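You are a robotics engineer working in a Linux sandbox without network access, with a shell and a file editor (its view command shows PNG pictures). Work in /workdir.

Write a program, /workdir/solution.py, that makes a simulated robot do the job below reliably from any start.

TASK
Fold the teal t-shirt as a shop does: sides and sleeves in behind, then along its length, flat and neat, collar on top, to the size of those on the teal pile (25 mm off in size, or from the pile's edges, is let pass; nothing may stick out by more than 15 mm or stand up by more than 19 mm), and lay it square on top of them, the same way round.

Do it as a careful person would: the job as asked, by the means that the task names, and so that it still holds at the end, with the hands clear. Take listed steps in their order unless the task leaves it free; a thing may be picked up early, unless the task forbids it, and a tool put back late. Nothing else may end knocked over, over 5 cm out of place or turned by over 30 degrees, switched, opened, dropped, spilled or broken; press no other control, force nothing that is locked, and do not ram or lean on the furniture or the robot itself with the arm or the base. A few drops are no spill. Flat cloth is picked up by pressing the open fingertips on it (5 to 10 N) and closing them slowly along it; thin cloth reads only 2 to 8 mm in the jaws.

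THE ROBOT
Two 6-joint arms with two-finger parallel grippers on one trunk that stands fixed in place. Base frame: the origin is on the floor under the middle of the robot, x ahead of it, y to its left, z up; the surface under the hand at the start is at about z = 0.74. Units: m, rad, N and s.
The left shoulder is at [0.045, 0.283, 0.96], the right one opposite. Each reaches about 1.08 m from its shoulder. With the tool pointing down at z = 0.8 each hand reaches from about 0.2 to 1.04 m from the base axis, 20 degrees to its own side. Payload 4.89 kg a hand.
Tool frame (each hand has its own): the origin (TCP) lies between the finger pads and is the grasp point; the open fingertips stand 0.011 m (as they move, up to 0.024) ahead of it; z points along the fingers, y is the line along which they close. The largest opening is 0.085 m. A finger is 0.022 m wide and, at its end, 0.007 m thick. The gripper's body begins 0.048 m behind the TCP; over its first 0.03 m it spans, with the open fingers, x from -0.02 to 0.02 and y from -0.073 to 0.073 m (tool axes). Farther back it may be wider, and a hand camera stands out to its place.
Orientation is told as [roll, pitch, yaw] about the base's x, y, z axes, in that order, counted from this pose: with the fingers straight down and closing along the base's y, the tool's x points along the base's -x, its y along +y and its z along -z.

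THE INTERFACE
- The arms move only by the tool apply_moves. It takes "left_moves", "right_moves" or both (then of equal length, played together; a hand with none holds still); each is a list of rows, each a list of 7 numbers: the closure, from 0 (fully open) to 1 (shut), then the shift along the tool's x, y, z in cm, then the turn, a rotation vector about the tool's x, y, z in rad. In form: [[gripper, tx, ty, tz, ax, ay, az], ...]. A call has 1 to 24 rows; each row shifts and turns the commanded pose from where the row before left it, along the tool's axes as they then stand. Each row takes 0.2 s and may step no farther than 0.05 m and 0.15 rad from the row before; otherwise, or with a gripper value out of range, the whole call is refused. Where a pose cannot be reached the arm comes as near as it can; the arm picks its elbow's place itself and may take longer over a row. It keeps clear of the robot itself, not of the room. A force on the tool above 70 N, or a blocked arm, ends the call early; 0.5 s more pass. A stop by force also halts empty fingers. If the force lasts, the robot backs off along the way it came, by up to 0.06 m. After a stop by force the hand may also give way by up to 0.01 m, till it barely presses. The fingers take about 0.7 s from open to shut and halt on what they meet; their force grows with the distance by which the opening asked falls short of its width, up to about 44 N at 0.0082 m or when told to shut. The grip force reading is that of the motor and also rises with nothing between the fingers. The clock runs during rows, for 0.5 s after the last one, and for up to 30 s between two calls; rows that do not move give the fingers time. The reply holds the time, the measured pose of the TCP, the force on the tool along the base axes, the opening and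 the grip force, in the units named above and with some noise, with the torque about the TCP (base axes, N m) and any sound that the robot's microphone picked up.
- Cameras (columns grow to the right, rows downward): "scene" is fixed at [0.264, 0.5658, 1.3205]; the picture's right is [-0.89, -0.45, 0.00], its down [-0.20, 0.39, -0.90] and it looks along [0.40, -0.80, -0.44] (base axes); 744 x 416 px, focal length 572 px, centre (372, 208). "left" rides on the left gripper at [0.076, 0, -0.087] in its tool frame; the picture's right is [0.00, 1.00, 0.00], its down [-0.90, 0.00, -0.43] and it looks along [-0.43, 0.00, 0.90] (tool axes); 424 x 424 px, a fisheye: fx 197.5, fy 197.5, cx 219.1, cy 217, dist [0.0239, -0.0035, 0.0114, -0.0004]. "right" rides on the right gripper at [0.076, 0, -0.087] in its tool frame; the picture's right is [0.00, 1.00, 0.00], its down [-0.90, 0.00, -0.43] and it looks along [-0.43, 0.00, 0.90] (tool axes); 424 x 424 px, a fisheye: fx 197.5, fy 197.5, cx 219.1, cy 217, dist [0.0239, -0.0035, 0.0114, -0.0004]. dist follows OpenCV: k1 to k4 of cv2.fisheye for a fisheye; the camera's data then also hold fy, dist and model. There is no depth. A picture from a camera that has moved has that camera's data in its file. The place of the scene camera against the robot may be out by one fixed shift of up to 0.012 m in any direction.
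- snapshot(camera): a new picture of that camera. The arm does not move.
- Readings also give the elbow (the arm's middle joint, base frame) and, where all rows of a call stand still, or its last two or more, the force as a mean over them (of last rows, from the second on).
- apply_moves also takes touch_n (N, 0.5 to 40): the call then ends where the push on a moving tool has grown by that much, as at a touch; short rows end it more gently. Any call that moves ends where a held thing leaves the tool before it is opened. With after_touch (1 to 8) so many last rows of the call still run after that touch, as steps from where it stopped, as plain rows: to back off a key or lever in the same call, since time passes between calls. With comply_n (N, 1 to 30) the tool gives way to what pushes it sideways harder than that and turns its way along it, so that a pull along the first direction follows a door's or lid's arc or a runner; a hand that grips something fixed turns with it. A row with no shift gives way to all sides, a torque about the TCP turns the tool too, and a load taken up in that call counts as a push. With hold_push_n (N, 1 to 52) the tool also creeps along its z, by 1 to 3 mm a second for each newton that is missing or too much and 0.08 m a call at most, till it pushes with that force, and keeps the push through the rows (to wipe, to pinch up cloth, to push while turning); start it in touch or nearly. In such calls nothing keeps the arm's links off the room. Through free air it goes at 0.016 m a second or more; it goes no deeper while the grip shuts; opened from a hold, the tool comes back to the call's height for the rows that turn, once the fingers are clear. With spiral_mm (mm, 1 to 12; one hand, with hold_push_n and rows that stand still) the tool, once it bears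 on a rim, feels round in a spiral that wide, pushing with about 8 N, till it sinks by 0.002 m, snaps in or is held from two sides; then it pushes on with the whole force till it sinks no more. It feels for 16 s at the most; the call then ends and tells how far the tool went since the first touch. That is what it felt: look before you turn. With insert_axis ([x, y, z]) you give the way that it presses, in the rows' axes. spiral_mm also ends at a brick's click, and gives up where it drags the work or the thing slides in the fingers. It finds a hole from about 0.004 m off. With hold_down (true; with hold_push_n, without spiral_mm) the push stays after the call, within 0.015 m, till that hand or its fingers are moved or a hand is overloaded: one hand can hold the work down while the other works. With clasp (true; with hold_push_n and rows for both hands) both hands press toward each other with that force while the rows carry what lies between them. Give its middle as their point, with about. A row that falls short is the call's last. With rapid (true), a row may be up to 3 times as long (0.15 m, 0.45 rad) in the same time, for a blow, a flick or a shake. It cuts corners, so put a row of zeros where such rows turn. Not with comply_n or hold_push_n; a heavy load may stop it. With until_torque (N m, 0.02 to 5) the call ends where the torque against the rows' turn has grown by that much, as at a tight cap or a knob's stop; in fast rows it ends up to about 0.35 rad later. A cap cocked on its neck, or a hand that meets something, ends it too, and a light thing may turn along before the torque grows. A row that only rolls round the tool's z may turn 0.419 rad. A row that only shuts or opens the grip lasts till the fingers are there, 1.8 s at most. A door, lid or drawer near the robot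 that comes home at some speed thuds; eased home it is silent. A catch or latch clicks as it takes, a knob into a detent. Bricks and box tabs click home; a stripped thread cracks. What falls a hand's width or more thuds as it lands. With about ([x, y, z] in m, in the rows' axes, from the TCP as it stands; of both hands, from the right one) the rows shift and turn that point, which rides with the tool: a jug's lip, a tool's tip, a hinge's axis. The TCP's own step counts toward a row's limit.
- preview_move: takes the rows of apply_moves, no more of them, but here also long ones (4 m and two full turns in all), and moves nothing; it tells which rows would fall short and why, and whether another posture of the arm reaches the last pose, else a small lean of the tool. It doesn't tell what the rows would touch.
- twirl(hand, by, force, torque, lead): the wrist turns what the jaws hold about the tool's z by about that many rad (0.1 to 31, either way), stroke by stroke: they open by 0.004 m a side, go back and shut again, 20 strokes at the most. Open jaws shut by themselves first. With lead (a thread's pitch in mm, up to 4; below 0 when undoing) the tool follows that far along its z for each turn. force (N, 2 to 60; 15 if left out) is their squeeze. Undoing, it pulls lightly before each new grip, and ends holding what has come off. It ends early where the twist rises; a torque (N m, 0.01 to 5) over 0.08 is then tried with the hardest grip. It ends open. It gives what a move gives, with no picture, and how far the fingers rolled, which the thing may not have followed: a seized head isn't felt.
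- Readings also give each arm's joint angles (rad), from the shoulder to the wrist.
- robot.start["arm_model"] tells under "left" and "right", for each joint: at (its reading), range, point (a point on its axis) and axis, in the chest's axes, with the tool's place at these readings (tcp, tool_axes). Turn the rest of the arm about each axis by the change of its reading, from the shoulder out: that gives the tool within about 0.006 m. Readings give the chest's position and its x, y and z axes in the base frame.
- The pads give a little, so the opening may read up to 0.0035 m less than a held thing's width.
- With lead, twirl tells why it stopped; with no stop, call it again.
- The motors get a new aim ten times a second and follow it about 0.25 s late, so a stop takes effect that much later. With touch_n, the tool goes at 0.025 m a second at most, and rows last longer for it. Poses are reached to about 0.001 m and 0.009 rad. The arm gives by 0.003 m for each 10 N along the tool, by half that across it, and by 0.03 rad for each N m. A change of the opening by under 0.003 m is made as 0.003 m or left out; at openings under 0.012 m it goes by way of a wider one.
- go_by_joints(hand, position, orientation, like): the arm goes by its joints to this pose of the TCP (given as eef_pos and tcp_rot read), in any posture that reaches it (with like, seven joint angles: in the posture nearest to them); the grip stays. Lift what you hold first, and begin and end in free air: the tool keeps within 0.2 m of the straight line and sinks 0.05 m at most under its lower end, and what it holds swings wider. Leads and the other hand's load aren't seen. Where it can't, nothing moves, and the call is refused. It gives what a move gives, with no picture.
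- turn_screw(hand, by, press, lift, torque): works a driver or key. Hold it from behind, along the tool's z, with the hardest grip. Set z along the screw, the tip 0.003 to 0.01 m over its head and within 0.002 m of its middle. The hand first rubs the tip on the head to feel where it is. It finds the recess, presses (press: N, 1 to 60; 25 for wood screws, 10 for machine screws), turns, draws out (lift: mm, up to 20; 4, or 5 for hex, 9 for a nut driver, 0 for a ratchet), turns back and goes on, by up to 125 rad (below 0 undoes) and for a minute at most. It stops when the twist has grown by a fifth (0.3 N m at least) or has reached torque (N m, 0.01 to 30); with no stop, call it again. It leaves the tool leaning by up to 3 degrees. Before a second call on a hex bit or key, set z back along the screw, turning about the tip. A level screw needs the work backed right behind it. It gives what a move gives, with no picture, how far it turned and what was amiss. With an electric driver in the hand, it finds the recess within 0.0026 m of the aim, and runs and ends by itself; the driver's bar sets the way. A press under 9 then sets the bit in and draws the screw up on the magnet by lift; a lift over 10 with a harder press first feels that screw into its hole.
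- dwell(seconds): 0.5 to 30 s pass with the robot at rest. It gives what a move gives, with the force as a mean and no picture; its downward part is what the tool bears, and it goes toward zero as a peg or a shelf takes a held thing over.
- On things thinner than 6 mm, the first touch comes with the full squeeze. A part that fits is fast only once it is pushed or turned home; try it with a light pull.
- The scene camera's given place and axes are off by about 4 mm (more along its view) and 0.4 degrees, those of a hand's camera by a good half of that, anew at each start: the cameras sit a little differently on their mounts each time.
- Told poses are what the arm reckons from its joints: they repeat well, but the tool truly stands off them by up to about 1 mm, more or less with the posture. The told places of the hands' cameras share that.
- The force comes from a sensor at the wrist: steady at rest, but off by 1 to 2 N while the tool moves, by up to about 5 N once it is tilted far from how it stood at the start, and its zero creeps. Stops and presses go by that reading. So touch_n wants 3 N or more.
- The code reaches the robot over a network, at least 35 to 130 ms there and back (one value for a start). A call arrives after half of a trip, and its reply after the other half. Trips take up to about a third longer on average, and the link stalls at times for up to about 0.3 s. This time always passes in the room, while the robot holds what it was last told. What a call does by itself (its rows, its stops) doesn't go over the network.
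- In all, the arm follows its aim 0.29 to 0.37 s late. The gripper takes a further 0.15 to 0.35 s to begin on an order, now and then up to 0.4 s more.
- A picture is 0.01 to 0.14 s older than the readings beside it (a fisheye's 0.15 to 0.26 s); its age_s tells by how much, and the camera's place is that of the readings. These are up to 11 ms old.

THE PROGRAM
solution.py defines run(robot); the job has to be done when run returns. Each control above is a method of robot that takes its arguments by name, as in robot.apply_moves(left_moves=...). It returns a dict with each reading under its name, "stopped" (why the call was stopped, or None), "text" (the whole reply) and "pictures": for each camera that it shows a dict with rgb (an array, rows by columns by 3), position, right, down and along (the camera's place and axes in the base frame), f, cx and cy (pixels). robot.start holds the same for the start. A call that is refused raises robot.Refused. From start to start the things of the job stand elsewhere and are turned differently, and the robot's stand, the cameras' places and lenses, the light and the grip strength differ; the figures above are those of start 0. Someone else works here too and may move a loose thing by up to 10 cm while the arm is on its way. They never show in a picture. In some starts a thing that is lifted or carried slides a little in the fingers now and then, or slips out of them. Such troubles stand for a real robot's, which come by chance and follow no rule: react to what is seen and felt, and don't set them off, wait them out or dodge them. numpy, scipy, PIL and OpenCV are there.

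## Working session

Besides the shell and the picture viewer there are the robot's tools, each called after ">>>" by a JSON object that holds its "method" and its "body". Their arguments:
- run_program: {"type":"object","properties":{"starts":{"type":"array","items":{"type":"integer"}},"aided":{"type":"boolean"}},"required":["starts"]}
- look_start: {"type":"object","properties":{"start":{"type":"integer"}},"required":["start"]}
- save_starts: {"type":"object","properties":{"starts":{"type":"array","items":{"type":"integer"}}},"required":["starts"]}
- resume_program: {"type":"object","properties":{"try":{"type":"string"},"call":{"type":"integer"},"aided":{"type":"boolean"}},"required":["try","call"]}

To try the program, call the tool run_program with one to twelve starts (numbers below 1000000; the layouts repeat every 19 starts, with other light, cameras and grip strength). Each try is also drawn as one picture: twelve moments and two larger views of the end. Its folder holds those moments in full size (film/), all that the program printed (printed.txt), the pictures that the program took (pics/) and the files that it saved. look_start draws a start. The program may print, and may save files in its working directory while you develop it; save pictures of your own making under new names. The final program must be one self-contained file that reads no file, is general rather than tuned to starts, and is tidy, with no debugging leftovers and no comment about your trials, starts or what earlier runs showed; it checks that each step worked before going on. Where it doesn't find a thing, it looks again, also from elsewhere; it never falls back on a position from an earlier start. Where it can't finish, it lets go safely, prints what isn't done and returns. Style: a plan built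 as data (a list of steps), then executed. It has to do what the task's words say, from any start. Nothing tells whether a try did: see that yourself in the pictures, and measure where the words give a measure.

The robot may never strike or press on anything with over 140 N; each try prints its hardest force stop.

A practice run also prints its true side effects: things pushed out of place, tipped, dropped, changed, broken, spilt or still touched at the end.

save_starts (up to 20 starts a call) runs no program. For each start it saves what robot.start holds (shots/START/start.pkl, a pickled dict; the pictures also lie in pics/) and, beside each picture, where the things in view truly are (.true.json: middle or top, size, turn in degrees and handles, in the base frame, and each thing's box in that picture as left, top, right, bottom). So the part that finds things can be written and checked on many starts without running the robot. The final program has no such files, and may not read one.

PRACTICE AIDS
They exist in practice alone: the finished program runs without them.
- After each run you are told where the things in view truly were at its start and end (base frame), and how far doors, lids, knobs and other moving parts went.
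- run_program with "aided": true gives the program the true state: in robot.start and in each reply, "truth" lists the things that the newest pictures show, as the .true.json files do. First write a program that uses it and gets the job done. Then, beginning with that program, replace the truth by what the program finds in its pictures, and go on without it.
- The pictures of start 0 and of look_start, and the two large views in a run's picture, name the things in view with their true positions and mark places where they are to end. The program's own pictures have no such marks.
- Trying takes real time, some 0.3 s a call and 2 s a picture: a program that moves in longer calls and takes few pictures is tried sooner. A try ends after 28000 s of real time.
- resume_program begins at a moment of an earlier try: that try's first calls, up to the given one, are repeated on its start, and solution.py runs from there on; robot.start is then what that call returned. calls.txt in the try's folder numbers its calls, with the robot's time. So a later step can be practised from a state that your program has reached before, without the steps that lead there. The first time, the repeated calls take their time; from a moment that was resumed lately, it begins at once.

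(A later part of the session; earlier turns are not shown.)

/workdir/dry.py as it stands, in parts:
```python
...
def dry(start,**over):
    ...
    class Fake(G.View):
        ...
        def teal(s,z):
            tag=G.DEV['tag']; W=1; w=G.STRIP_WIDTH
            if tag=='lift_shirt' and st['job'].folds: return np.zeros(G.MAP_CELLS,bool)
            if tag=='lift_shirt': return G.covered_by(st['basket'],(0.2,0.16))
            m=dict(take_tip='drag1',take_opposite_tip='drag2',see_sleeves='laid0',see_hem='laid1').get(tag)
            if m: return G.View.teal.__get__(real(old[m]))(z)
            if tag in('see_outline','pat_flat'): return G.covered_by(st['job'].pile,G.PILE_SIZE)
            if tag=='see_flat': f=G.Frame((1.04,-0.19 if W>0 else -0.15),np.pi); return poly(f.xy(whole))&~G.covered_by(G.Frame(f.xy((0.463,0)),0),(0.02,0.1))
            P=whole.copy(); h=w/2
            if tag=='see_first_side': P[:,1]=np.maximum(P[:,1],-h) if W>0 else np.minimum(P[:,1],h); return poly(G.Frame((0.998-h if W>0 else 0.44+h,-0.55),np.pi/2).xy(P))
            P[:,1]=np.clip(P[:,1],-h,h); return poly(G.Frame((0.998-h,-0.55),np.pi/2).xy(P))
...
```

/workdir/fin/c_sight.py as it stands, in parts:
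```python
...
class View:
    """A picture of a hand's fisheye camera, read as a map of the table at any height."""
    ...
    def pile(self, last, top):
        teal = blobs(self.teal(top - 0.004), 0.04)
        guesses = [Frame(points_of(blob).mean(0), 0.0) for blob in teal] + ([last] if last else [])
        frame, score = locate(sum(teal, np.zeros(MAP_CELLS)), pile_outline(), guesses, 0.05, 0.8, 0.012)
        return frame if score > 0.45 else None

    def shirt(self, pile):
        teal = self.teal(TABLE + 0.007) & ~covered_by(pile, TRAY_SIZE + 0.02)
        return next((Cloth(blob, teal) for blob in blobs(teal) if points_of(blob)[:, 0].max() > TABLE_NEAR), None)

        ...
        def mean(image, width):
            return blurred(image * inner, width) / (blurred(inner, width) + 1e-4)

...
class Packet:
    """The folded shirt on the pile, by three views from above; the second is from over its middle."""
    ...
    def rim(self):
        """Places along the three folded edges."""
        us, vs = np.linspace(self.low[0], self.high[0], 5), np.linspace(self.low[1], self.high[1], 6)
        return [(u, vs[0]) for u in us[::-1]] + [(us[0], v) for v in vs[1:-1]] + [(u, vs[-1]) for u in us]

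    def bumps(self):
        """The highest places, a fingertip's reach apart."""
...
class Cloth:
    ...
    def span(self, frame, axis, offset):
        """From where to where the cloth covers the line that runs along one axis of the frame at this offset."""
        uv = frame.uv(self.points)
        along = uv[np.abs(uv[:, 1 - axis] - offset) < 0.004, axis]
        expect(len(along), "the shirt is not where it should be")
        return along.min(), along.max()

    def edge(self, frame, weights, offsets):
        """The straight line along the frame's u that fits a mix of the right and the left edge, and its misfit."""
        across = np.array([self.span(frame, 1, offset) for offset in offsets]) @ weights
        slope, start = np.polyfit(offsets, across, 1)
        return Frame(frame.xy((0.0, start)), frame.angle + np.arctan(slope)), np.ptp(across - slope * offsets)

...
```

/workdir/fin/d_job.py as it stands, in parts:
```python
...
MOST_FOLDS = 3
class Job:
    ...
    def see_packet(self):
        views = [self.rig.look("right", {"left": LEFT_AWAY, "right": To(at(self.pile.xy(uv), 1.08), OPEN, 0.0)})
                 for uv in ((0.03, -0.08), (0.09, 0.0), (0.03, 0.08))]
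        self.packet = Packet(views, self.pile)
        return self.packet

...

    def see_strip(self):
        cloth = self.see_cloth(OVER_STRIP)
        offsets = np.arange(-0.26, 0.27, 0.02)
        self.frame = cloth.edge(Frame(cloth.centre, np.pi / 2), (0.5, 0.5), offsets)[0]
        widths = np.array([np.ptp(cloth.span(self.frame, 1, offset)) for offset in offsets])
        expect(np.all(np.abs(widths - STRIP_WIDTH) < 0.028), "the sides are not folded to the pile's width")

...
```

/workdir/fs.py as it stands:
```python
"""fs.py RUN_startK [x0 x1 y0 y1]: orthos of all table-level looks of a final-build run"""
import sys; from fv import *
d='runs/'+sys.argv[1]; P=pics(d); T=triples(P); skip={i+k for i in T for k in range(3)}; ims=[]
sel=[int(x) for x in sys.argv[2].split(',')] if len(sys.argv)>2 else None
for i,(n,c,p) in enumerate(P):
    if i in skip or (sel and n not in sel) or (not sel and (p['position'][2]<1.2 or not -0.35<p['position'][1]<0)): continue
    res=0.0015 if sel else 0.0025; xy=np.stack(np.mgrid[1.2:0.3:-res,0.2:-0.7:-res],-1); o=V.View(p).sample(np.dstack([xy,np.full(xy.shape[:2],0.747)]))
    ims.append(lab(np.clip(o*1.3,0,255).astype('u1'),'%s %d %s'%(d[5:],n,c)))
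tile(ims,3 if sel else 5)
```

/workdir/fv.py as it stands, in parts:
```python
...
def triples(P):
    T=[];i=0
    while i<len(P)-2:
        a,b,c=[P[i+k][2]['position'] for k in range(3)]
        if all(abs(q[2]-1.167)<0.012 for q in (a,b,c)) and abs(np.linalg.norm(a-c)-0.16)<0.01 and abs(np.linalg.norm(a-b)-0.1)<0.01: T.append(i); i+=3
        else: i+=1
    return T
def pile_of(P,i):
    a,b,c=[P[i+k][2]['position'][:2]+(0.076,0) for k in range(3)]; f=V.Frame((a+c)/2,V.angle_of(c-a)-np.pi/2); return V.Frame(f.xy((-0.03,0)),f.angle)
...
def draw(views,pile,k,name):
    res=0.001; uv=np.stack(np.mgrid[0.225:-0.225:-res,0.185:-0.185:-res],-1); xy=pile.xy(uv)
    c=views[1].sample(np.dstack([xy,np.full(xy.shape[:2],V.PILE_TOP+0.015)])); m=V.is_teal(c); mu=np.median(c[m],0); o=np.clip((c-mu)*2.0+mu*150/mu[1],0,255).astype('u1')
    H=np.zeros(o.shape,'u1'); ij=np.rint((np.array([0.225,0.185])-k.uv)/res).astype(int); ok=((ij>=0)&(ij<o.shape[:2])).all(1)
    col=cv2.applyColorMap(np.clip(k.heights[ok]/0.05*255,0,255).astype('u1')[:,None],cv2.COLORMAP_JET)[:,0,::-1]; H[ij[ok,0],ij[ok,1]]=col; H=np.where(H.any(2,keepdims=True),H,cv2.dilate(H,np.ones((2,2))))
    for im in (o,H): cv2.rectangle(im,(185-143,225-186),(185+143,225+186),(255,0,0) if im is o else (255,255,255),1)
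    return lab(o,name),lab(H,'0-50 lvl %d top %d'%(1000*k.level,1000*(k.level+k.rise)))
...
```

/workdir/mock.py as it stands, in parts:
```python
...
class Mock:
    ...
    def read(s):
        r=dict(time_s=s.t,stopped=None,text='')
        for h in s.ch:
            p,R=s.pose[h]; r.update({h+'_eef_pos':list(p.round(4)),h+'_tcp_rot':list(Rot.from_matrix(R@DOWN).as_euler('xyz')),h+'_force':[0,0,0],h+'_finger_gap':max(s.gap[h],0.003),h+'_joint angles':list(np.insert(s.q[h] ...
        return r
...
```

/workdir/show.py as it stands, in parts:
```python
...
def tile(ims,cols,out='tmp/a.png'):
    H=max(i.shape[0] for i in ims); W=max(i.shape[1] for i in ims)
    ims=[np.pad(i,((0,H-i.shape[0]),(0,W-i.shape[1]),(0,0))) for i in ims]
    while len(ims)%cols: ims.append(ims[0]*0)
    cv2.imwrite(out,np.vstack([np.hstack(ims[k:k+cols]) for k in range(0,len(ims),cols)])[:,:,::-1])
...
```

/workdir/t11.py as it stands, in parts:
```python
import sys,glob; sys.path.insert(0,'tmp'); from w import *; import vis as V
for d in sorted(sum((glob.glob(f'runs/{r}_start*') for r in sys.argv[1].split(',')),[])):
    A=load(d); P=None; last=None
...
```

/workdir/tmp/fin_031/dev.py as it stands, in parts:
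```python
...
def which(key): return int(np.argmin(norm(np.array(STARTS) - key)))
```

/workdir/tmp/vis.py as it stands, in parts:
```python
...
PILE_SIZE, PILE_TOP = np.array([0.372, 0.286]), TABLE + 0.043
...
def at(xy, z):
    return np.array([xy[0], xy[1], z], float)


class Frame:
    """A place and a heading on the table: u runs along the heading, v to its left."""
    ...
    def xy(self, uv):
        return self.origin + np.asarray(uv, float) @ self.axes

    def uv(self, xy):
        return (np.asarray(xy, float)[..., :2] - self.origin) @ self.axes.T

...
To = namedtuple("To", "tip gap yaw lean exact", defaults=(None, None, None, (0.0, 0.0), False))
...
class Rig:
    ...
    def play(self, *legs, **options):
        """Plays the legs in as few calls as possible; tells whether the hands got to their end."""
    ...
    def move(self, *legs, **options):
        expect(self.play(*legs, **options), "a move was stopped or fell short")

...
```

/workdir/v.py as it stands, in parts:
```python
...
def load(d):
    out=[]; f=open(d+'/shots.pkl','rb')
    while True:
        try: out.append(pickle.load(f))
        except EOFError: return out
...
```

View /workdir/tmp/a.png

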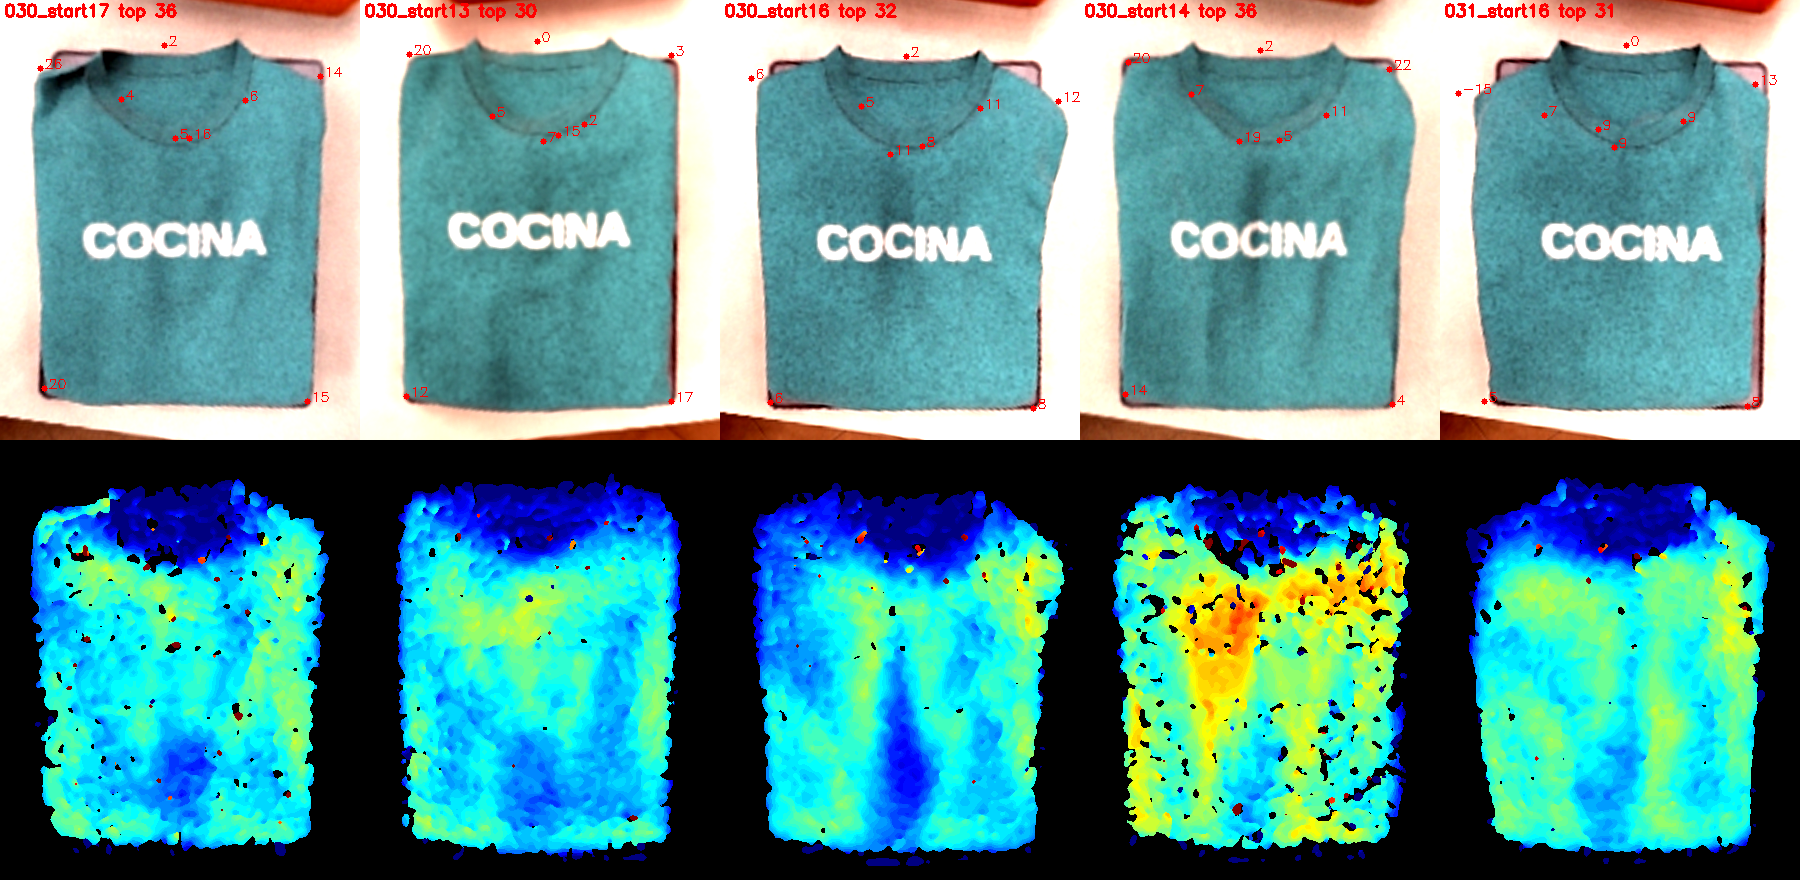

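```bash
cd /workdir; python3 - <<'EOF'
def rep(a,b):
    global s
    assert s.count(a)==1,(s.count(a),a); s=s.replace(a,b)
p='fin/c_sight.py'; s=open(p).read()
rep('''        """Places along the three folded edges."""
''','''        """Places along the four edges."""
''')
rep('''        return [(u, vs[0]) for u in us[::-1]] + [(us[0], v) for v in vs[1:-1]] + [(u, vs[-1]) for u in us]
''','''        return ([(u, vs[0]) for u in us[::-1]] + [(us[0], v) for v in vs[1:-1]]
                + [(u, vs[-1]) for u in us] + [(us[-1], v) for v in vs[-2:0:-1]])
''')
open(p,'w').write(s)
EOF
cp fin/x1.py tmp/x1_031.py; cat > fin/x1.py <<'EOF'
def xpat(job, places, depth=0.007, rows=2, turn=-np.pi / 2, gap=0.035, spread=None):
    def hand(uv, height, step=0.13, gap=gap): return {"right": To(at(job.pile.xy(uv), PILE_TOP + height), gap, job.pile.angle + turn), "step": step}
    if not len(places): return
    job.rig.move(hand(places[0], 0.11)); n = 24 // (4 + rows + 3 * bool(spread))
    for first in range(0, len(places), n):
        job.rig.play(*(leg for uv in places[first:first + n] for leg in
            (hand(uv, 0.062), hand(uv, depth, 0.033), hand(uv, depth) | {"rows": rows}, *([hand(uv, depth, gap=spread) | {"rows": 3}] if spread else []), hand(uv, 0.062, gap=spread or gap))))
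def configure(robot, key):
    global MOST_FOLDS
    k = which(key); log('variant', k); DEV['limit'] = 700; MOST_FOLDS = 1
    def grid(us, vs): return [(u, v) for i, u in enumerate(us) for v in (vs if i % 2 else vs[::-1])]
    def rim2(p, inset):
        us, vs = np.linspace(p.low[0] + 0.02, p.high[0] - 0.02, 5), np.linspace(p.low[1] + 0.02, p.high[1] - 0.02, 5)
        return [(u, p.low[1] + inset) for u in us[::-1]] + [(p.low[0] + inset, v) for v in vs] + [(u, p.high[1] - inset) for u in us]
    X = dict(
        inner=lambda j, p: xpat(j, rim2(p, 0.022)),
        outer=lambda j, p: xpat(j, rim2(p, -0.008), 0.003),
        band=lambda j, p: xpat(j, grid((0.045, 0.105), np.linspace(-0.1, 0.1, 8)), 0.005),
        full=lambda j, p: xpat(j, grid((-0.105, -0.04, 0.025, 0.09), np.linspace(-0.095, 0.095, 7)), 0.005),
        deep=lambda j, p: xpat(j, p.bumps(), -0.003),
        slow=lambda j, p: xpat(j, p.bumps(), 0.007, 8),
        deeprim=lambda j, p: xpat(j, p.rim(), -0.002, 4),
        across=lambda j, p: xpat(j, [np.clip(b, (-1, -0.11), (1, 0.11)) for b in p.bumps()], 0.005, turn=0.0, gap=0.025),
        spread=lambda j, p: xpat(j, [np.clip(b, (-1, -0.1), (1, 0.1)) for b in p.bumps()[:5]], 0.011, 1, turn=0.0, gap=0.02, spread=0.05))
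    order = ['inner band deep outer', 'deeprim slow band spread', 'full outer across deep', 'outer deep inner spread', 'slow deeprim full', 'band across deeprim spread'][k % 6].split()
    def more(job):
        for name in order:
            X[name](job, job.packet); DEV['tag'] = 'x_' + name; job.see_packet()
        raise Abort
    AFTER['pat_flat'] = more
EOF
./mk x1; python3 dry.py 1 2 2>&1 | grep -v fold_onto | tail -12
```

```text
Could not pat the folded shirt flat: the shirt is not seen on the pile.
Could not pat the folded shirt flat: the shirt is not seen on the pile.
Not done: pat the folded shirt flat; make sure that nothing stands up; put the basket back; take the hands clear
end 868.6999999999996
== start 2
Could not pat the folded shirt flat: the shirt is not seen on the pile.
Could not pat the folded shirt flat: the shirt is not seen on the pile.
Could not pat the folded shirt flat: the shirt is not seen on the pile.
Could not pat the folded shirt flat: the shirt is not seen on the pile.
Could not pat the folded shirt flat: the shirt is not seen on the pile.
Not done: pat the folded shirt flat; make sure that nothing stands up; put the basket back; take the hands clear
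end 888.1999999999982
```

```bash
cd /workdir; sed -i "s/if tag in('see_outline','pat_flat'):/if tag in('see_outline','pat_flat') or tag[:2]=='x_':/" dry.py; python3 dry.py 1 2 3 4 5 2>&1 | grep -v fold_onto | cut -c1-160 | tail -14
```

```text
aborted
end 401.70000000000044
== start 2
aborted
end 395.4000000000004
== start 3
aborted
end 364.8000000000004
== start 4
aborted
end 391.8000000000003
== start 5
aborted
end 384.9000000000004
```

>>> {"method": "run_program", "body": {"starts": [8,10,11,12,13,15], "aided": true}}

```text
start 8: the program ran to its end; ended at 426 s after 186 calls; force stops 0; side effects: uniform basket was pushed out of place; picture: runs/033_start8/film.png
truly, at the start (base frame, m): teal t-shirt middle [0.585, -0.038, 0.788], its own corners (two of the hem, then the upper outer ends) [[0.6, -0.131, 0.748], [0.565, -0.028, 0.746], [0.721, -0.108, 0.756], [0.53, -0.111, 0.745]], the middle of its top edge [0.61, 0.075, 0.748], 12% lying open; laundry basket middle [0.607, -0.028, 0.782], turned -86.0 degrees
truly, at the end (base frame, m): teal t-shirt middle [0.617, -0.812, 0.794], its own corners (two of the hem, then the upper outer ends) [[0.721, -0.707, 0.788], [0.748, -0.862, 0.788], [0.72, -0.805, 0.798], [0.691, -0.772, 0.795]], the middle of its top edge [0.808, -0.794, 0.785], 32% lying open; uniform tray middle [0.63, -0.812, 0.745], turned -81.0 degrees
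truly, parts that move: label printer button slides from 0 (shut) to 4 (open) mm: -0 at the start, -0 to -0 on the way, -0 at the end; label roll turns from 0 (shut) to 360 (open) degrees: 0 at the start, 0 to 0 on the way, 0 at the end
aborted

start 10: the program ran to its end; ended at 424 s after 175 calls; force stops 0; side effects: uniform basket was pushed out of place; picture: runs/033_start10/film.png
truly, at the start (base frame, m): teal t-shirt middle [0.58, -0.017, 0.788], its own corners (two of the hem, then the upper outer ends) [[0.588, -0.111, 0.748], [0.561, -0.006, 0.746], [0.71, -0.097, 0.756], [0.52, -0.086, 0.745]], the middle of its top edge [0.613, 0.094, 0.748], 12% lying open; laundry basket middle [0.603, -0.009, 0.782], turned -90.0 degrees
truly, at the end (base frame, m): teal t-shirt middle [0.637, -0.815, 0.793], its own corners (two of the hem, then the upper outer ends) [[0.781, -0.761, 0.788], [0.769, -0.9, 0.788], [0.725, -0.825, 0.788], [0.717, -0.809, 0.793]], the middle of its top edge [0.823, -0.811, 0.785], 30% lying open; folded teal t-shirt middle [0.644, -0.822, 0.773], turned -92.0 degrees; uniform tray middle [0.64, -0.825, 0.745], turned -92.0 degrees
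truly, parts that move: label roll turns from 0 (shut) to 360 (open) degrees: 0 at the start, 0 to 0 on the way, 0 at the end
aborted

start 11: the program ran to its end; ended at 443 s after 196 calls; force stops 0; side effects: uniform basket was pushed out of place; picture: runs/033_start11/film.png
truly, at the start (base frame, m): teal t-shirt middle [0.599, -0.033, 0.788], its own corners (two of the hem, then the upper outer ends) [[0.606, -0.128, 0.748], [0.58, -0.022, 0.746], [0.728, -0.115, 0.756], [0.538, -0.102, 0.745]], the middle of its top edge [0.634, 0.077, 0.748], 12% lying open; laundry basket middle [0.622, -0.026, 0.782], turned -91.0 degrees
truly, at the end (base frame, m): teal t-shirt middle [0.635, -0.782, 0.794], its own corners (two of the hem, then the upper outer ends) [[0.768, -0.689, 0.785], [0.779, -0.847, 0.787], [0.725, -0.785, 0.789], [0.73, -0.757, 0.799]], the middle of its top edge [0.823, -0.756, 0.785], 30% lying open; uniform tray middle [0.642, -0.788, 0.745], turned -83.0 degrees
truly, parts that move: label roll turns from 0 (shut) to 360 (open) degrees: 0 at the start, 0 to 0 on the way, 0 at the end
aborted

start 12: the program ran to its end; ended at 406 s after 185 calls; force stops 0; side effects: uniform basket was pushed out of place; picture: runs/033_start12/film.png
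truly, at the start (base frame, m): teal t-shirt middle [0.594, -0.032, 0.788], its own corners (two of the hem, then the upper outer ends) [[0.604, -0.126, 0.748], [0.575, -0.022, 0.746], [0.725, -0.111, 0.756], [0.535, -0.102, 0.745]], the middle of its top edge [0.626, 0.079, 0.748], 12% lying open; laundry basket middle [0.617, -0.024, 0.782], turned -89.0 degrees
truly, at the end (base frame, m): teal t-shirt middle [0.628, -0.799, 0.794], its own corners (two of the hem, then the upper outer ends) [[0.766, -0.719, 0.788], [0.753, -0.85, 0.788], [0.732, -0.79, 0.79], [0.717, -0.813, 0.804]], the middle of its top edge [0.816, -0.775, 0.785], 31% lying open; folded teal t-shirt middle [0.635, -0.796, 0.773], turned -87.0 degrees; folded teal t-shirt middle [0.642, -0.794, 0.753], turned -88.0 degrees; uniform tray middle [0.63, -0.799, 0.745], turned -87.0 degrees
truly, parts that move: label roll turns from 0 (shut) to 360 (open) degrees: 0 at the start, 0 to 0 on the way, 0 at the end
aborted

start 13: the program ran to its end; ended at 420 s after 193 calls; force stops 0; side effects: uniform basket was pushed out of place; picture: runs/033_start13/film.png
truly, at the start (base frame, m): teal t-shirt middle [0.588, -0.032, 0.788], its own corners (two of the hem, then the upper outer ends) [[0.581, -0.126, 0.748], [0.571, -0.018, 0.746], [0.704, -0.131, 0.756], [0.518, -0.091, 0.745]], the middle of its top edge [0.638, 0.073, 0.748], 12% lying open; laundry basket middle [0.612, -0.027, 0.782], turned -99.0 degrees
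truly, at the end (base frame, m): teal t-shirt middle [0.643, -0.724, 0.792], its own corners (two of the hem, then the upper outer ends) [[0.783, -0.609, 0.788], [0.761, -0.798, 0.789], [0.771, -0.732, 0.784], [0.721, -0.711, 0.796]], the middle of its top edge [0.834, -0.729, 0.785], 32% lying open; folded teal t-shirt middle [0.646, -0.736, 0.773], turned -97.0 degrees; folded teal t-shirt middle [0.654, -0.745, 0.753], turned -98.0 degrees; uniform tray middle [0.644, -0.732, 0.745], turned -96.0 degrees
truly, parts that move: label roll turns from 0 (shut) to 360 (open) degrees: 0 at the start, 0 to 0 on the way, 0 at the end
aborted

start 15: the program ran to its end; ended at 382 s after 174 calls; force stops 0; side effects: uniform basket was pushed out of place; picture: runs/033_start15/film.png
truly, at the start (base frame, m): teal t-shirt middle [0.606, -0.032, 0.788], its own corners (two of the hem, then the upper outer ends) [[0.605, -0.126, 0.748], [0.588, -0.019, 0.746], [0.727, -0.125, 0.756], [0.539, -0.094, 0.745]], the middle of its top edge [0.651, 0.075, 0.748], 12% lying open; laundry basket middle [0.63, -0.026, 0.782], turned -96.0 degrees
truly, at the end (base frame, m): teal t-shirt middle [0.623, -0.826, 0.794], its own corners (two of the hem, then the upper outer ends) [[0.756, -0.765, 0.788], [0.738, -0.889, 0.787], [0.725, -0.808, 0.796], [0.695, -0.823, 0.802]], the middle of its top edge [0.821, -0.803, 0.785], 31% lying open; folded teal t-shirt middle [0.631, -0.817, 0.773], turned -90.0 degrees; folded teal t-shirt middle [0.64, -0.82, 0.753], turned -91.0 degrees; uniform tray middle [0.628, -0.819, 0.745], turned -90.0 degrees
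truly, parts that move: label roll turns from 0 (shut) to 360 (open) degrees: 0 at the start, 0 to 0 on the way, 0 at the end
aborted
```

```bash
cd /workdir; cat > t13.py <<'EOF'
import sys,glob; sys.path.insert(0,'tmp'); from w import *; import vis as V; import fv
rows=[]
for d in sorted(glob.glob(f'runs/{sys.argv[1]}_start*')):
    A=load(d); P=[(i,'r',{k:(np.array(v) if isinstance(v,list) else v) for k,v in x[1].items()}) for i,x in enumerate(A)]; o=d[9:]; row=[]
    T=fv.triples(P)
    for i in T[1:]:
        pile=fv.pile_of(P,i); views=[V.View(P[i+k][2]) for k in range(3)]; k=V.Packet(views,pile); S=A[i+1][2]['teal t-shirt']
        o+=' | %s %d/%d T%d'%(A[i][0][-7:],*fv.r([k.level,k.level+k.rise,S['top_z']-V.PILE_TOP]))
        row.append(fv.draw(views,pile,k,d[9:]))
    print(o); rows.append([row[-1][0],row[0][1],row[1][1],row[-1][1]])
    print('   setbacks:',[l[:90] for l in open(d+'/log.txt') if 'SETBACK' in l])
tile([cv2.resize(x[j],None,fx=0.8,fy=0.8) for j in range(4) for x in rows],len(rows))
EOF
python3 t13.py 033
```

```text
start10 | at_flat 24/34 T38 | at_flat 21/30 T31 | x_slow 22/33 T32 | deeprim 22/31 T29 | x_full 24/31 T29
   setbacks: []
start11 | at_flat 25/40 T40 | at_flat 22/34 T32 | at_flat 22/34 T31 | at_flat 22/34 T30 | x_band 19/31 T31 | _across 21/31 T31 | deeprim 19/30 T30 | _spread 21/33 T34
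   setbacks: []
start12 | at_flat 19/37 T40 | at_flat 19/30 T34 | x_inner 19/31 T33 | x_band 18/30 T34 | x_deep 19/31 T32 | x_outer 19/33 T32
   setbacks: []
start13 | at_flat 18/27 T35 | at_flat 18/25 T29 | deeprim 16/25 T29 | x_slow 16/24 T29 | x_band 15/22 T29 | _spread 15/22 T28
   setbacks: []
start15 | at_flat 24/37 T43 | at_flat 19/28 T33 | x_outer 21/28 T32 | x_deep 18/25 T30 | x_inner 18/27 T31 | _spread 19/25 T31
   setbacks: []
start8 | at_flat 24/37 T40 | at_flat 21/28 T31 | x_full 19/27 T30 | x_outer 19/28 T29 | _across 19/27 T28 | x_deep 18/25 T29
   setbacks: []
```

View /workdir/tmp/a.png

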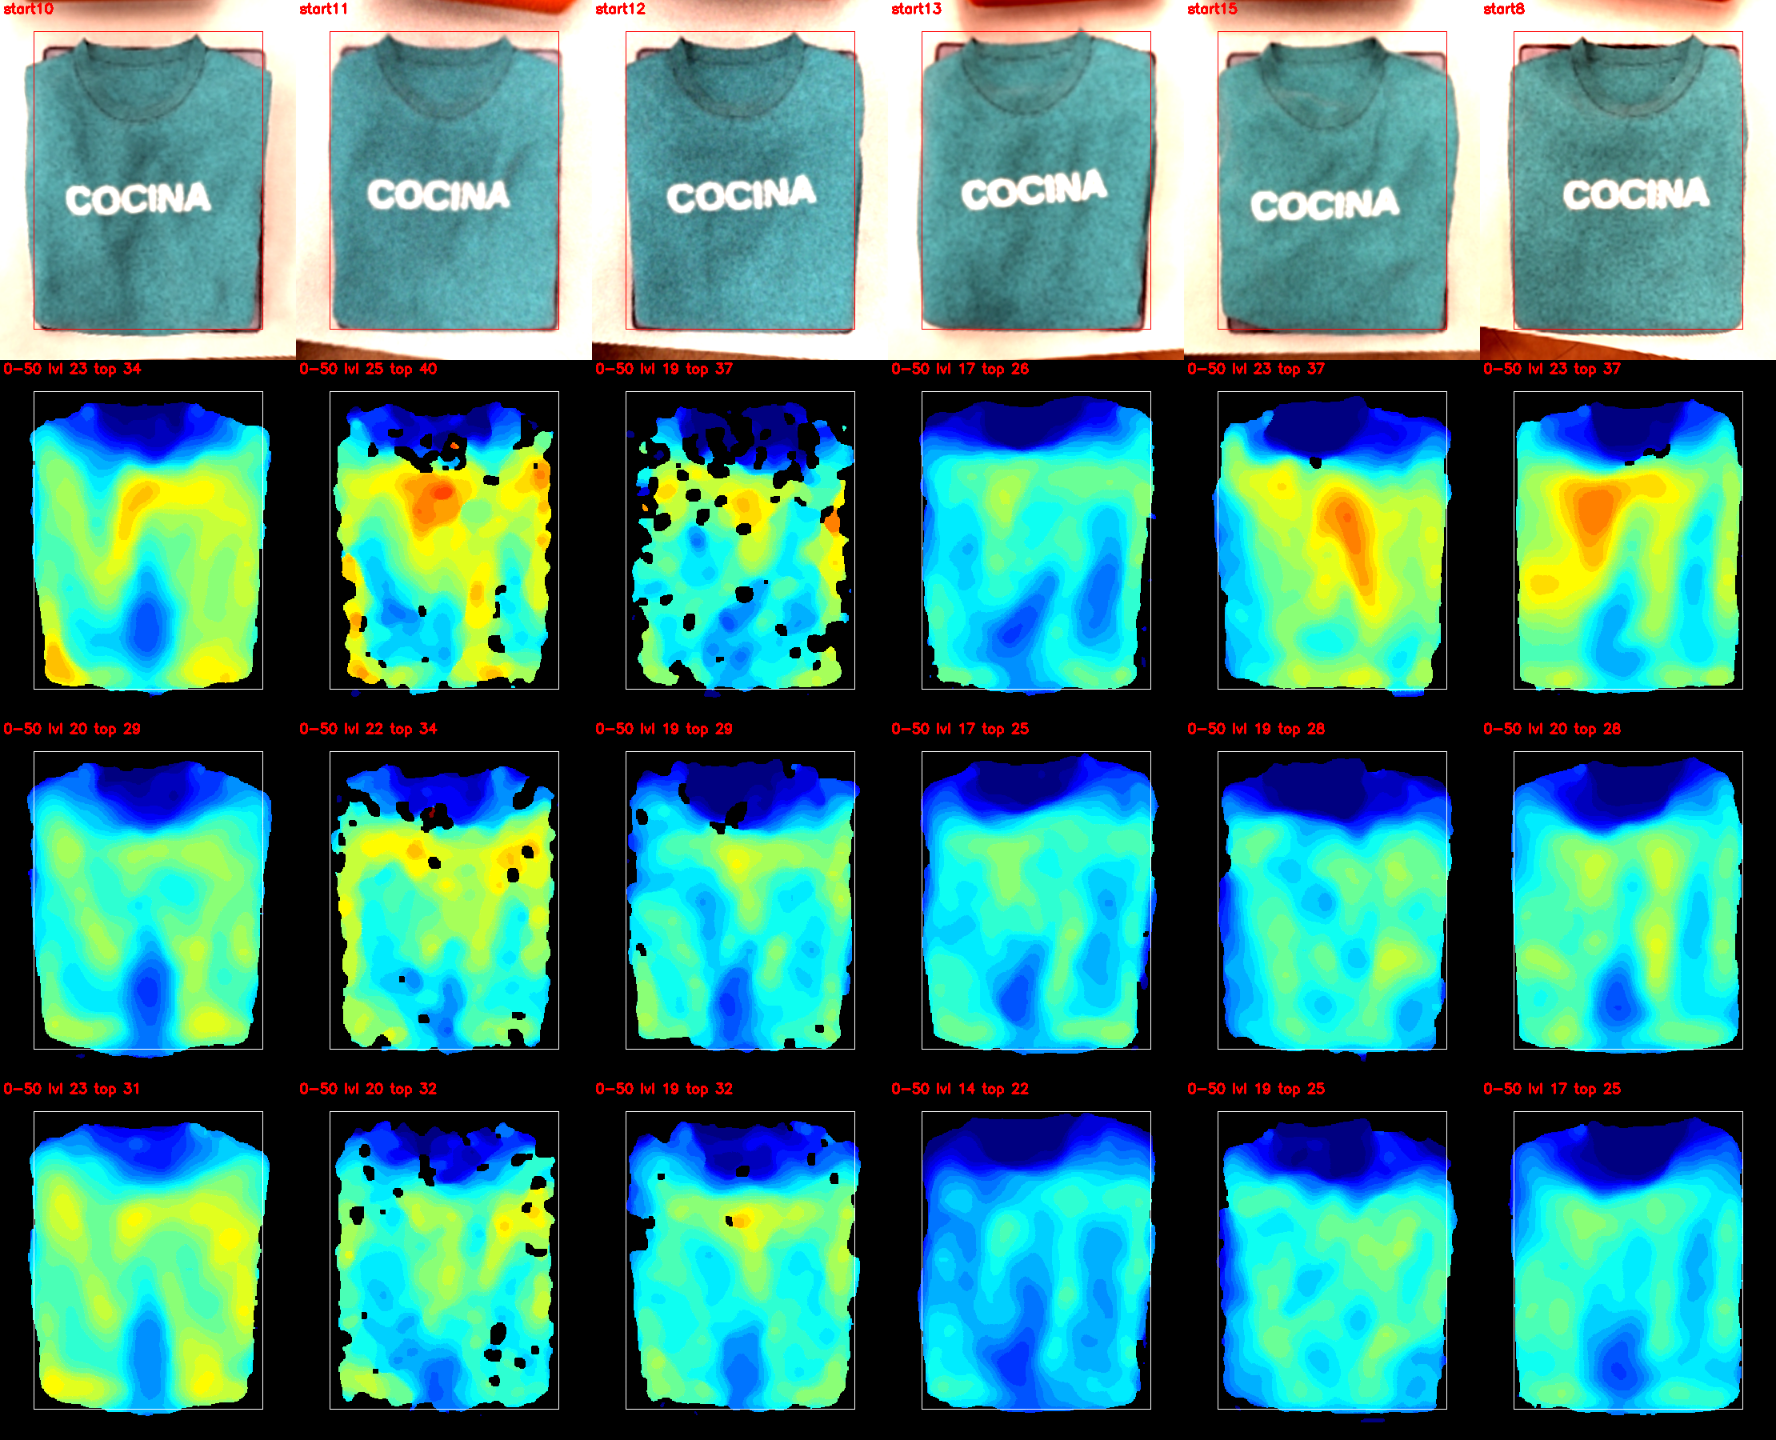

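```bash
cd /workdir; cat > t14.py <<'EOF'
import sys,glob; sys.path.insert(0,'tmp'); from w import *; import vis as V; import fv
for d in sorted(glob.glob(f'runs/{sys.argv[1]}_start*')):
    A=load(d); P=[(i,'r',{k:(np.array(v) if isinstance(v,list) else v) for k,v in x[1].items()}) for i,x in enumerate(A)]
    T=fv.triples(P); F=lambda t:V.Frame(t['centre'],np.radians(t['yaw']+90))
    rel=None
    for t,p,TT,_ in A[:T[0]]:
        if 'folded teal t-shirt' in TT and 'uniform tray' in TT and TT['folded teal t-shirt']['centre'][2]>0.76:
            a,b=F(TT['uniform tray']),F(TT['folded teal t-shirt']); rel=(a.uv(b.origin),b.angle-a.angle)
    for i in (T[0],T[1],T[2],T[-1]):
        TT={}; [TT.update(A[i+k][2]) for k in (0,2,1)]; S=TT['teal t-shirt']
        if 'uniform tray' not in TT: continue
        a=F(TT['uniform tray']); f=V.Frame(a.xy(rel[0]),a.angle+rel[1]); q=TT.get('folded teal t-shirt')
        c=f.uv(np.array(S['corners'])); print(d[9:],'%-11s'%A[i][0],'mid',fv.r(f.uv(S['centre'])),'neck',fv.r(f.uv(S['neck'])),'corners',fv.r(c),'pile moved',q and q['centre'][2]>0.76 and fv.r(f.uv(q['centre'])))
EOF
python3 t14.py 033
```

```text
start10 see_outline mid [-10, 5] neck [180, 13] corners [151, -147, 147, 160, -162, 137, -160, -134] pile moved [0, 0]
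start10 pat_flat    mid [-10, 6] neck [180, 14] corners [151, -146, 146, 161, -163, 139, -160, -133] pile moved [0, 1]
start10 pat_flat    mid [-10, 6] neck [177, 15] corners [149, -151, 150, 159, -163, 139, -174, -125] pile moved [0, 1]
start10 x_full      mid [-7, 7] neck [178, 17] corners [151, -151, 154, 160, -160, 142, -172, -124] pile moved [0, 0]
start11 see_outline mid [-12, 2] neck [177, 5] corners [157, -139, 163, 132, -171, 121, -172, -128] pile moved None
start11 pat_flat    mid [-11, 4] neck [176, 6] corners [157, -138, 165, 133, -170, 124, -172, -126] pile moved None
start11 pat_flat    mid [-12, 4] neck [174, 7] corners [155, -139, 163, 137, -174, 126, -173, -130] pile moved None
start11 x_spread    mid [-11, 4] neck [179, 3] corners [152, -140, 165, 138, -172, 130, -172, -133] pile moved None
start12 see_outline mid [-8, 3] neck [181, 16] corners [164, -140, 154, 150, -167, 134, -162, -135] pile moved [0, 0]
start12 pat_flat    mid [-7, 5] neck [180, 20] corners [165, -136, 152, 155, -167, 135, -160, -133] pile moved [0, 3]
start12 pat_flat    mid [-7, 6] neck [181, 20] corners [160, -139, 154, 160, -167, 135, -165, -132] pile moved [0, 3]
start12 x_outer     mid [-7, 1] neck [182, 15] corners [165, -142, 153, 159, -169, 130, -162, -141] pile moved [0, 4]
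start13 see_outline mid [-6, 7] neck [182, 24] corners [173, -134, 143, 164, -173, 133, -167, -128] pile moved [0, 0]
start13 pat_flat    mid [-6, 9] neck [181, 25] corners [144, 165, -172, 135, -166, -126, 173, -134] pile moved [0, 1]
start13 pat_flat    mid [-6, 9] neck [183, 26] corners [144, 167, -171, 138, -159, -132, 171, -139] pile moved [0, 1]
start13 x_spread    mid [-4, 13] neck [186, 31] corners [147, 169, -175, 139, -157, -131, 175, -132] pile moved [0, 1]
start15 see_outline mid [-9, -8] neck [193, 18] corners [156, -148, 156, 143, -158, 139, -172, -125] pile moved [0, 0]
start15 pat_flat    mid [-8, -8] neck [192, 17] corners [155, -149, 157, 142, -157, 139, -172, -123] pile moved [0, -1]
start15 pat_flat    mid [-8, -8] neck [191, 15] corners [155, -151, 151, 151, -157, 141, -165, -137] pile moved [0, -1]
start15 x_spread    mid [-8, -10] neck [190, 13] corners [153, -154, 153, 148, -155, 142, -166, -139] pile moved [0, -1]
start8 see_outline mid [-17, -2] neck [175, -16] corners [156, -145, 154, 136, -175, 140, -180, -143] pile moved None
start8 pat_flat    mid [-18, 0] neck [174, -12] corners [155, -142, 153, 140, -176, 142, -180, -140] pile moved None
start8 pat_flat    mid [-18, 0] neck [175, -12] corners [155, -142, 150, 143, -176, 142, -181, -140] pile moved None
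start8 x_deep      mid [-18, 0] neck [174, -12] corners [159, -142, 146, 149, -182, 135, -180, -143] pile moved None
```

```bash
cd /workdir; cat > t15.py <<'EOF'
import sys,glob; sys.path.insert(0,'tmp'); from w import *; import vis as V; import fv
R=[]; ims=[]
for d in sorted(sum((glob.glob(f'runs/{r}_start*') for r in sys.argv[1].split(',')),[])):
    A=load(d); P=[(i,'r',{k:(np.array(v) if isinstance(v,list) else v) for k,v in x[1].items()}) for i,x in enumerate(A)]
    T=fv.triples(P)
    if not T: continue
    F=lambda t:V.Frame(t['centre'],np.radians(t['yaw']+90))
    st=[x for x in A[:T[0]] if x[0]=='see_strip'][-1]; c=V.View(st[1]).shirt(V.Frame((0.5,-0.86),0.)); f=c.edge(V.Frame(c.centre,np.pi/2),(0.5,0.5),np.arange(-0.26,0.27,0.02))[0]
    S=st[2]['teal t-shirt']; top=f.uv(c.points)[:,0].max(); sp=np.array([c.span(f,1,top-x) for x in (0.06,0.1,0.2,0.36,0.5,0.62)])
    def quad(f,S):
        q=f.uv(np.array(S['corners'])); return [q[np.argmax(q@w)] for w in ((1,1),(1,-1),(-1,1),(-1,-1))]
    q0=quad(f,S); n0=f.uv(S['neck'])
    pile=F([TT['folded teal t-shirt'] for _,_,TT,_ in A[:T[0]] if 'folded teal t-shirt' in TT and TT['folded teal t-shirt']['centre'][2]>0.76][-1])
    S=A[T[0]+1][2]['teal t-shirt']; q1=quad(pile,S); n1=pile.uv(S['neck'])
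    k=V.Packet([V.View(P[T[0]+j][2]) for j in range(3)],pile); rows=[k.outer[np.abs(k.outer[:,0]-u)<0.005,1] for u in (0.125,0.085,-0.015,-0.09,-0.15)]; sd=np.array([(w.min(),w.max()) for w in rows])
    row=fv.r([*sp[:,1],*-sp[:,0],q0[0][1],-q0[1][1],n0[1],*sd[:,1],*-sd[:,0],q1[0][1],-q1[1][1],n1[1]]); R.append(row)
    fm=lambda row:'strip L %s R %s T %s | packet L %s R %s T %s'%tuple(' '.join('%3d'%x for x in row[a:b]) for a,b in ((0,6),(6,12),(12,15),(15,20),(20,25),(25,28)))
    print('%-6s'%d[5:].replace('_start','/'),fm(row))
print('mean  ',fm(np.mean(R,0).round())); print('std   ',fm(np.std(R,0).round()))
EOF
python3 t15.py 029,030,031,033
```

```text
029/26 strip L 135 134 131 128 130 135 R 127 129 133 132 132 123 T 128 126   9 | packet L 130 130 126 128 124 R 148 152 150 148 144 T 131 128   5
029/27 strip L 133 130 128 125 130 134 R 121 124 129 131 131 126 T 128 103  17 | packet L 129 133 133 129 127 R 149 155 147 143 139 T 122 141   8
029/29 strip L 133 129 127 129 127 134 R 119 125 129 132 128 123 T 138 113  21 | packet L 141 139 129 129 123 R 141 139 139 137 137 T 156 115  18
029/30 strip L 135 136 136 137 135 141 R 129 131 135 141 137 132 T 117 124  10 | packet L 142 142 136 134 132 R 142 152 146 144 144 T 144 126  20
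029/31 strip L 131 133 132 133 131 132 R 123 128 133 134 131 128 T 131 120  14 | packet L 129 131 129 127 129 R 163 169 159 151 141 T 128 161 -13
029/34 strip L 129 136 133 134 135 138 R 131 129 134 139 133 131 T 122 125  10 | packet L 137 141 133 127 121 R 155 159 153 153 149 T 134 149   8
030/13 strip L 131 129 127 131 132 135 R 125 126 129 132 132 132 T 123 131   4 | packet L 133 133 131 133 135 R 139 141 139 137 133 T 125 136  -3
030/14 strip L 135 134 132 131 134 138 R 129 128 134 133 136 132 T 123 119   5 | packet L 143 145 141 139 141 R 149 153 139 137 133 T 129 131  -1
030/16 strip L 135 137 132 132 130 128 R 143 133 130 136 130 126 T 137 115   6 | packet L 148 148 142 140 138 R 158 154 138 136 132 T 152 159  -2
030/17 strip L 130 129 130 132 128 134 R 128 129 130 132 130 132 T 117 129   5 | packet L 143 143 135 131 129 R 143 145 143 141 141 T 145 134  21
030/18 strip L 135 133 128 127 127 129 R 126 127 130 129 127 125 T 126 125  -3 | packet L 140 142 136 136 136 R 144 144 138 132 132 T 136 139  -9
030/6  strip L 129 133 127 127 128 130 R 126 127 129 131 126 126 T 125 114   6 | packet L 125 127 127 127 129 R 147 147 141 135 135 T 123 141 -14
031/16 strip L 138 140 131 127 131 138 R 134 136 129 133 133 124 T 128 124   8 | packet L 153 153 149 139 129 R 141 141 139 135 131 T 159 126   2
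033/10 strip L 133 135 132 132 131 133 R 125 129 134 134 131 129 T 134 122  17 | packet L 153 149 147 141 139 R 149 147 141 139 133 T 160 147  13
033/11 strip L 131 131 129 131 131 136 R 125 128 131 131 133 130 T 123 126   6 | packet L 143 145 139 135 133 R 139 139 137 133 129 T 132 139   5
033/12 strip L 137 136 132 132 133 136 R 131 132 132 134 134 130 T 138 128   8 | packet L 144 144 144 138 138 R 142 142 138 136 134 T 150 140  16
033/13 strip L 134 134 132 130 130 132 R 129 130 131 132 131 128 T 128 137  -3 | packet L 158 158 150 145 135 R 138 141 138 134 133 T 164 134  24
033/15 strip L 128 133 131 126 128 129 R 124 125 132 134 128 119 T 104 125  21 | packet L 148 152 150 142 140 R 144 144 138 136 128 T 143 148  18
033/8  strip L 133 132 135 137 136 140 R 131 132 135 137 137 130 T 127 133 -18 | packet L 135 137 139 137 135 R 141 153 145 145 141 T 136 145 -16
mean   strip L 133 133 131 131 131 134 R 128 129 132 134 132 128 T 126 123   8 | packet L 141 142 138 135 132 R 146 148 143 140 136 T 140 139   5
std    strip L   3   3   3   3   3   4 R   5   3   2   3   3   4 T   8   8   9 | packet L   9   8   8   6   6 R   7   8   6   6   6 T  13  11  12
```

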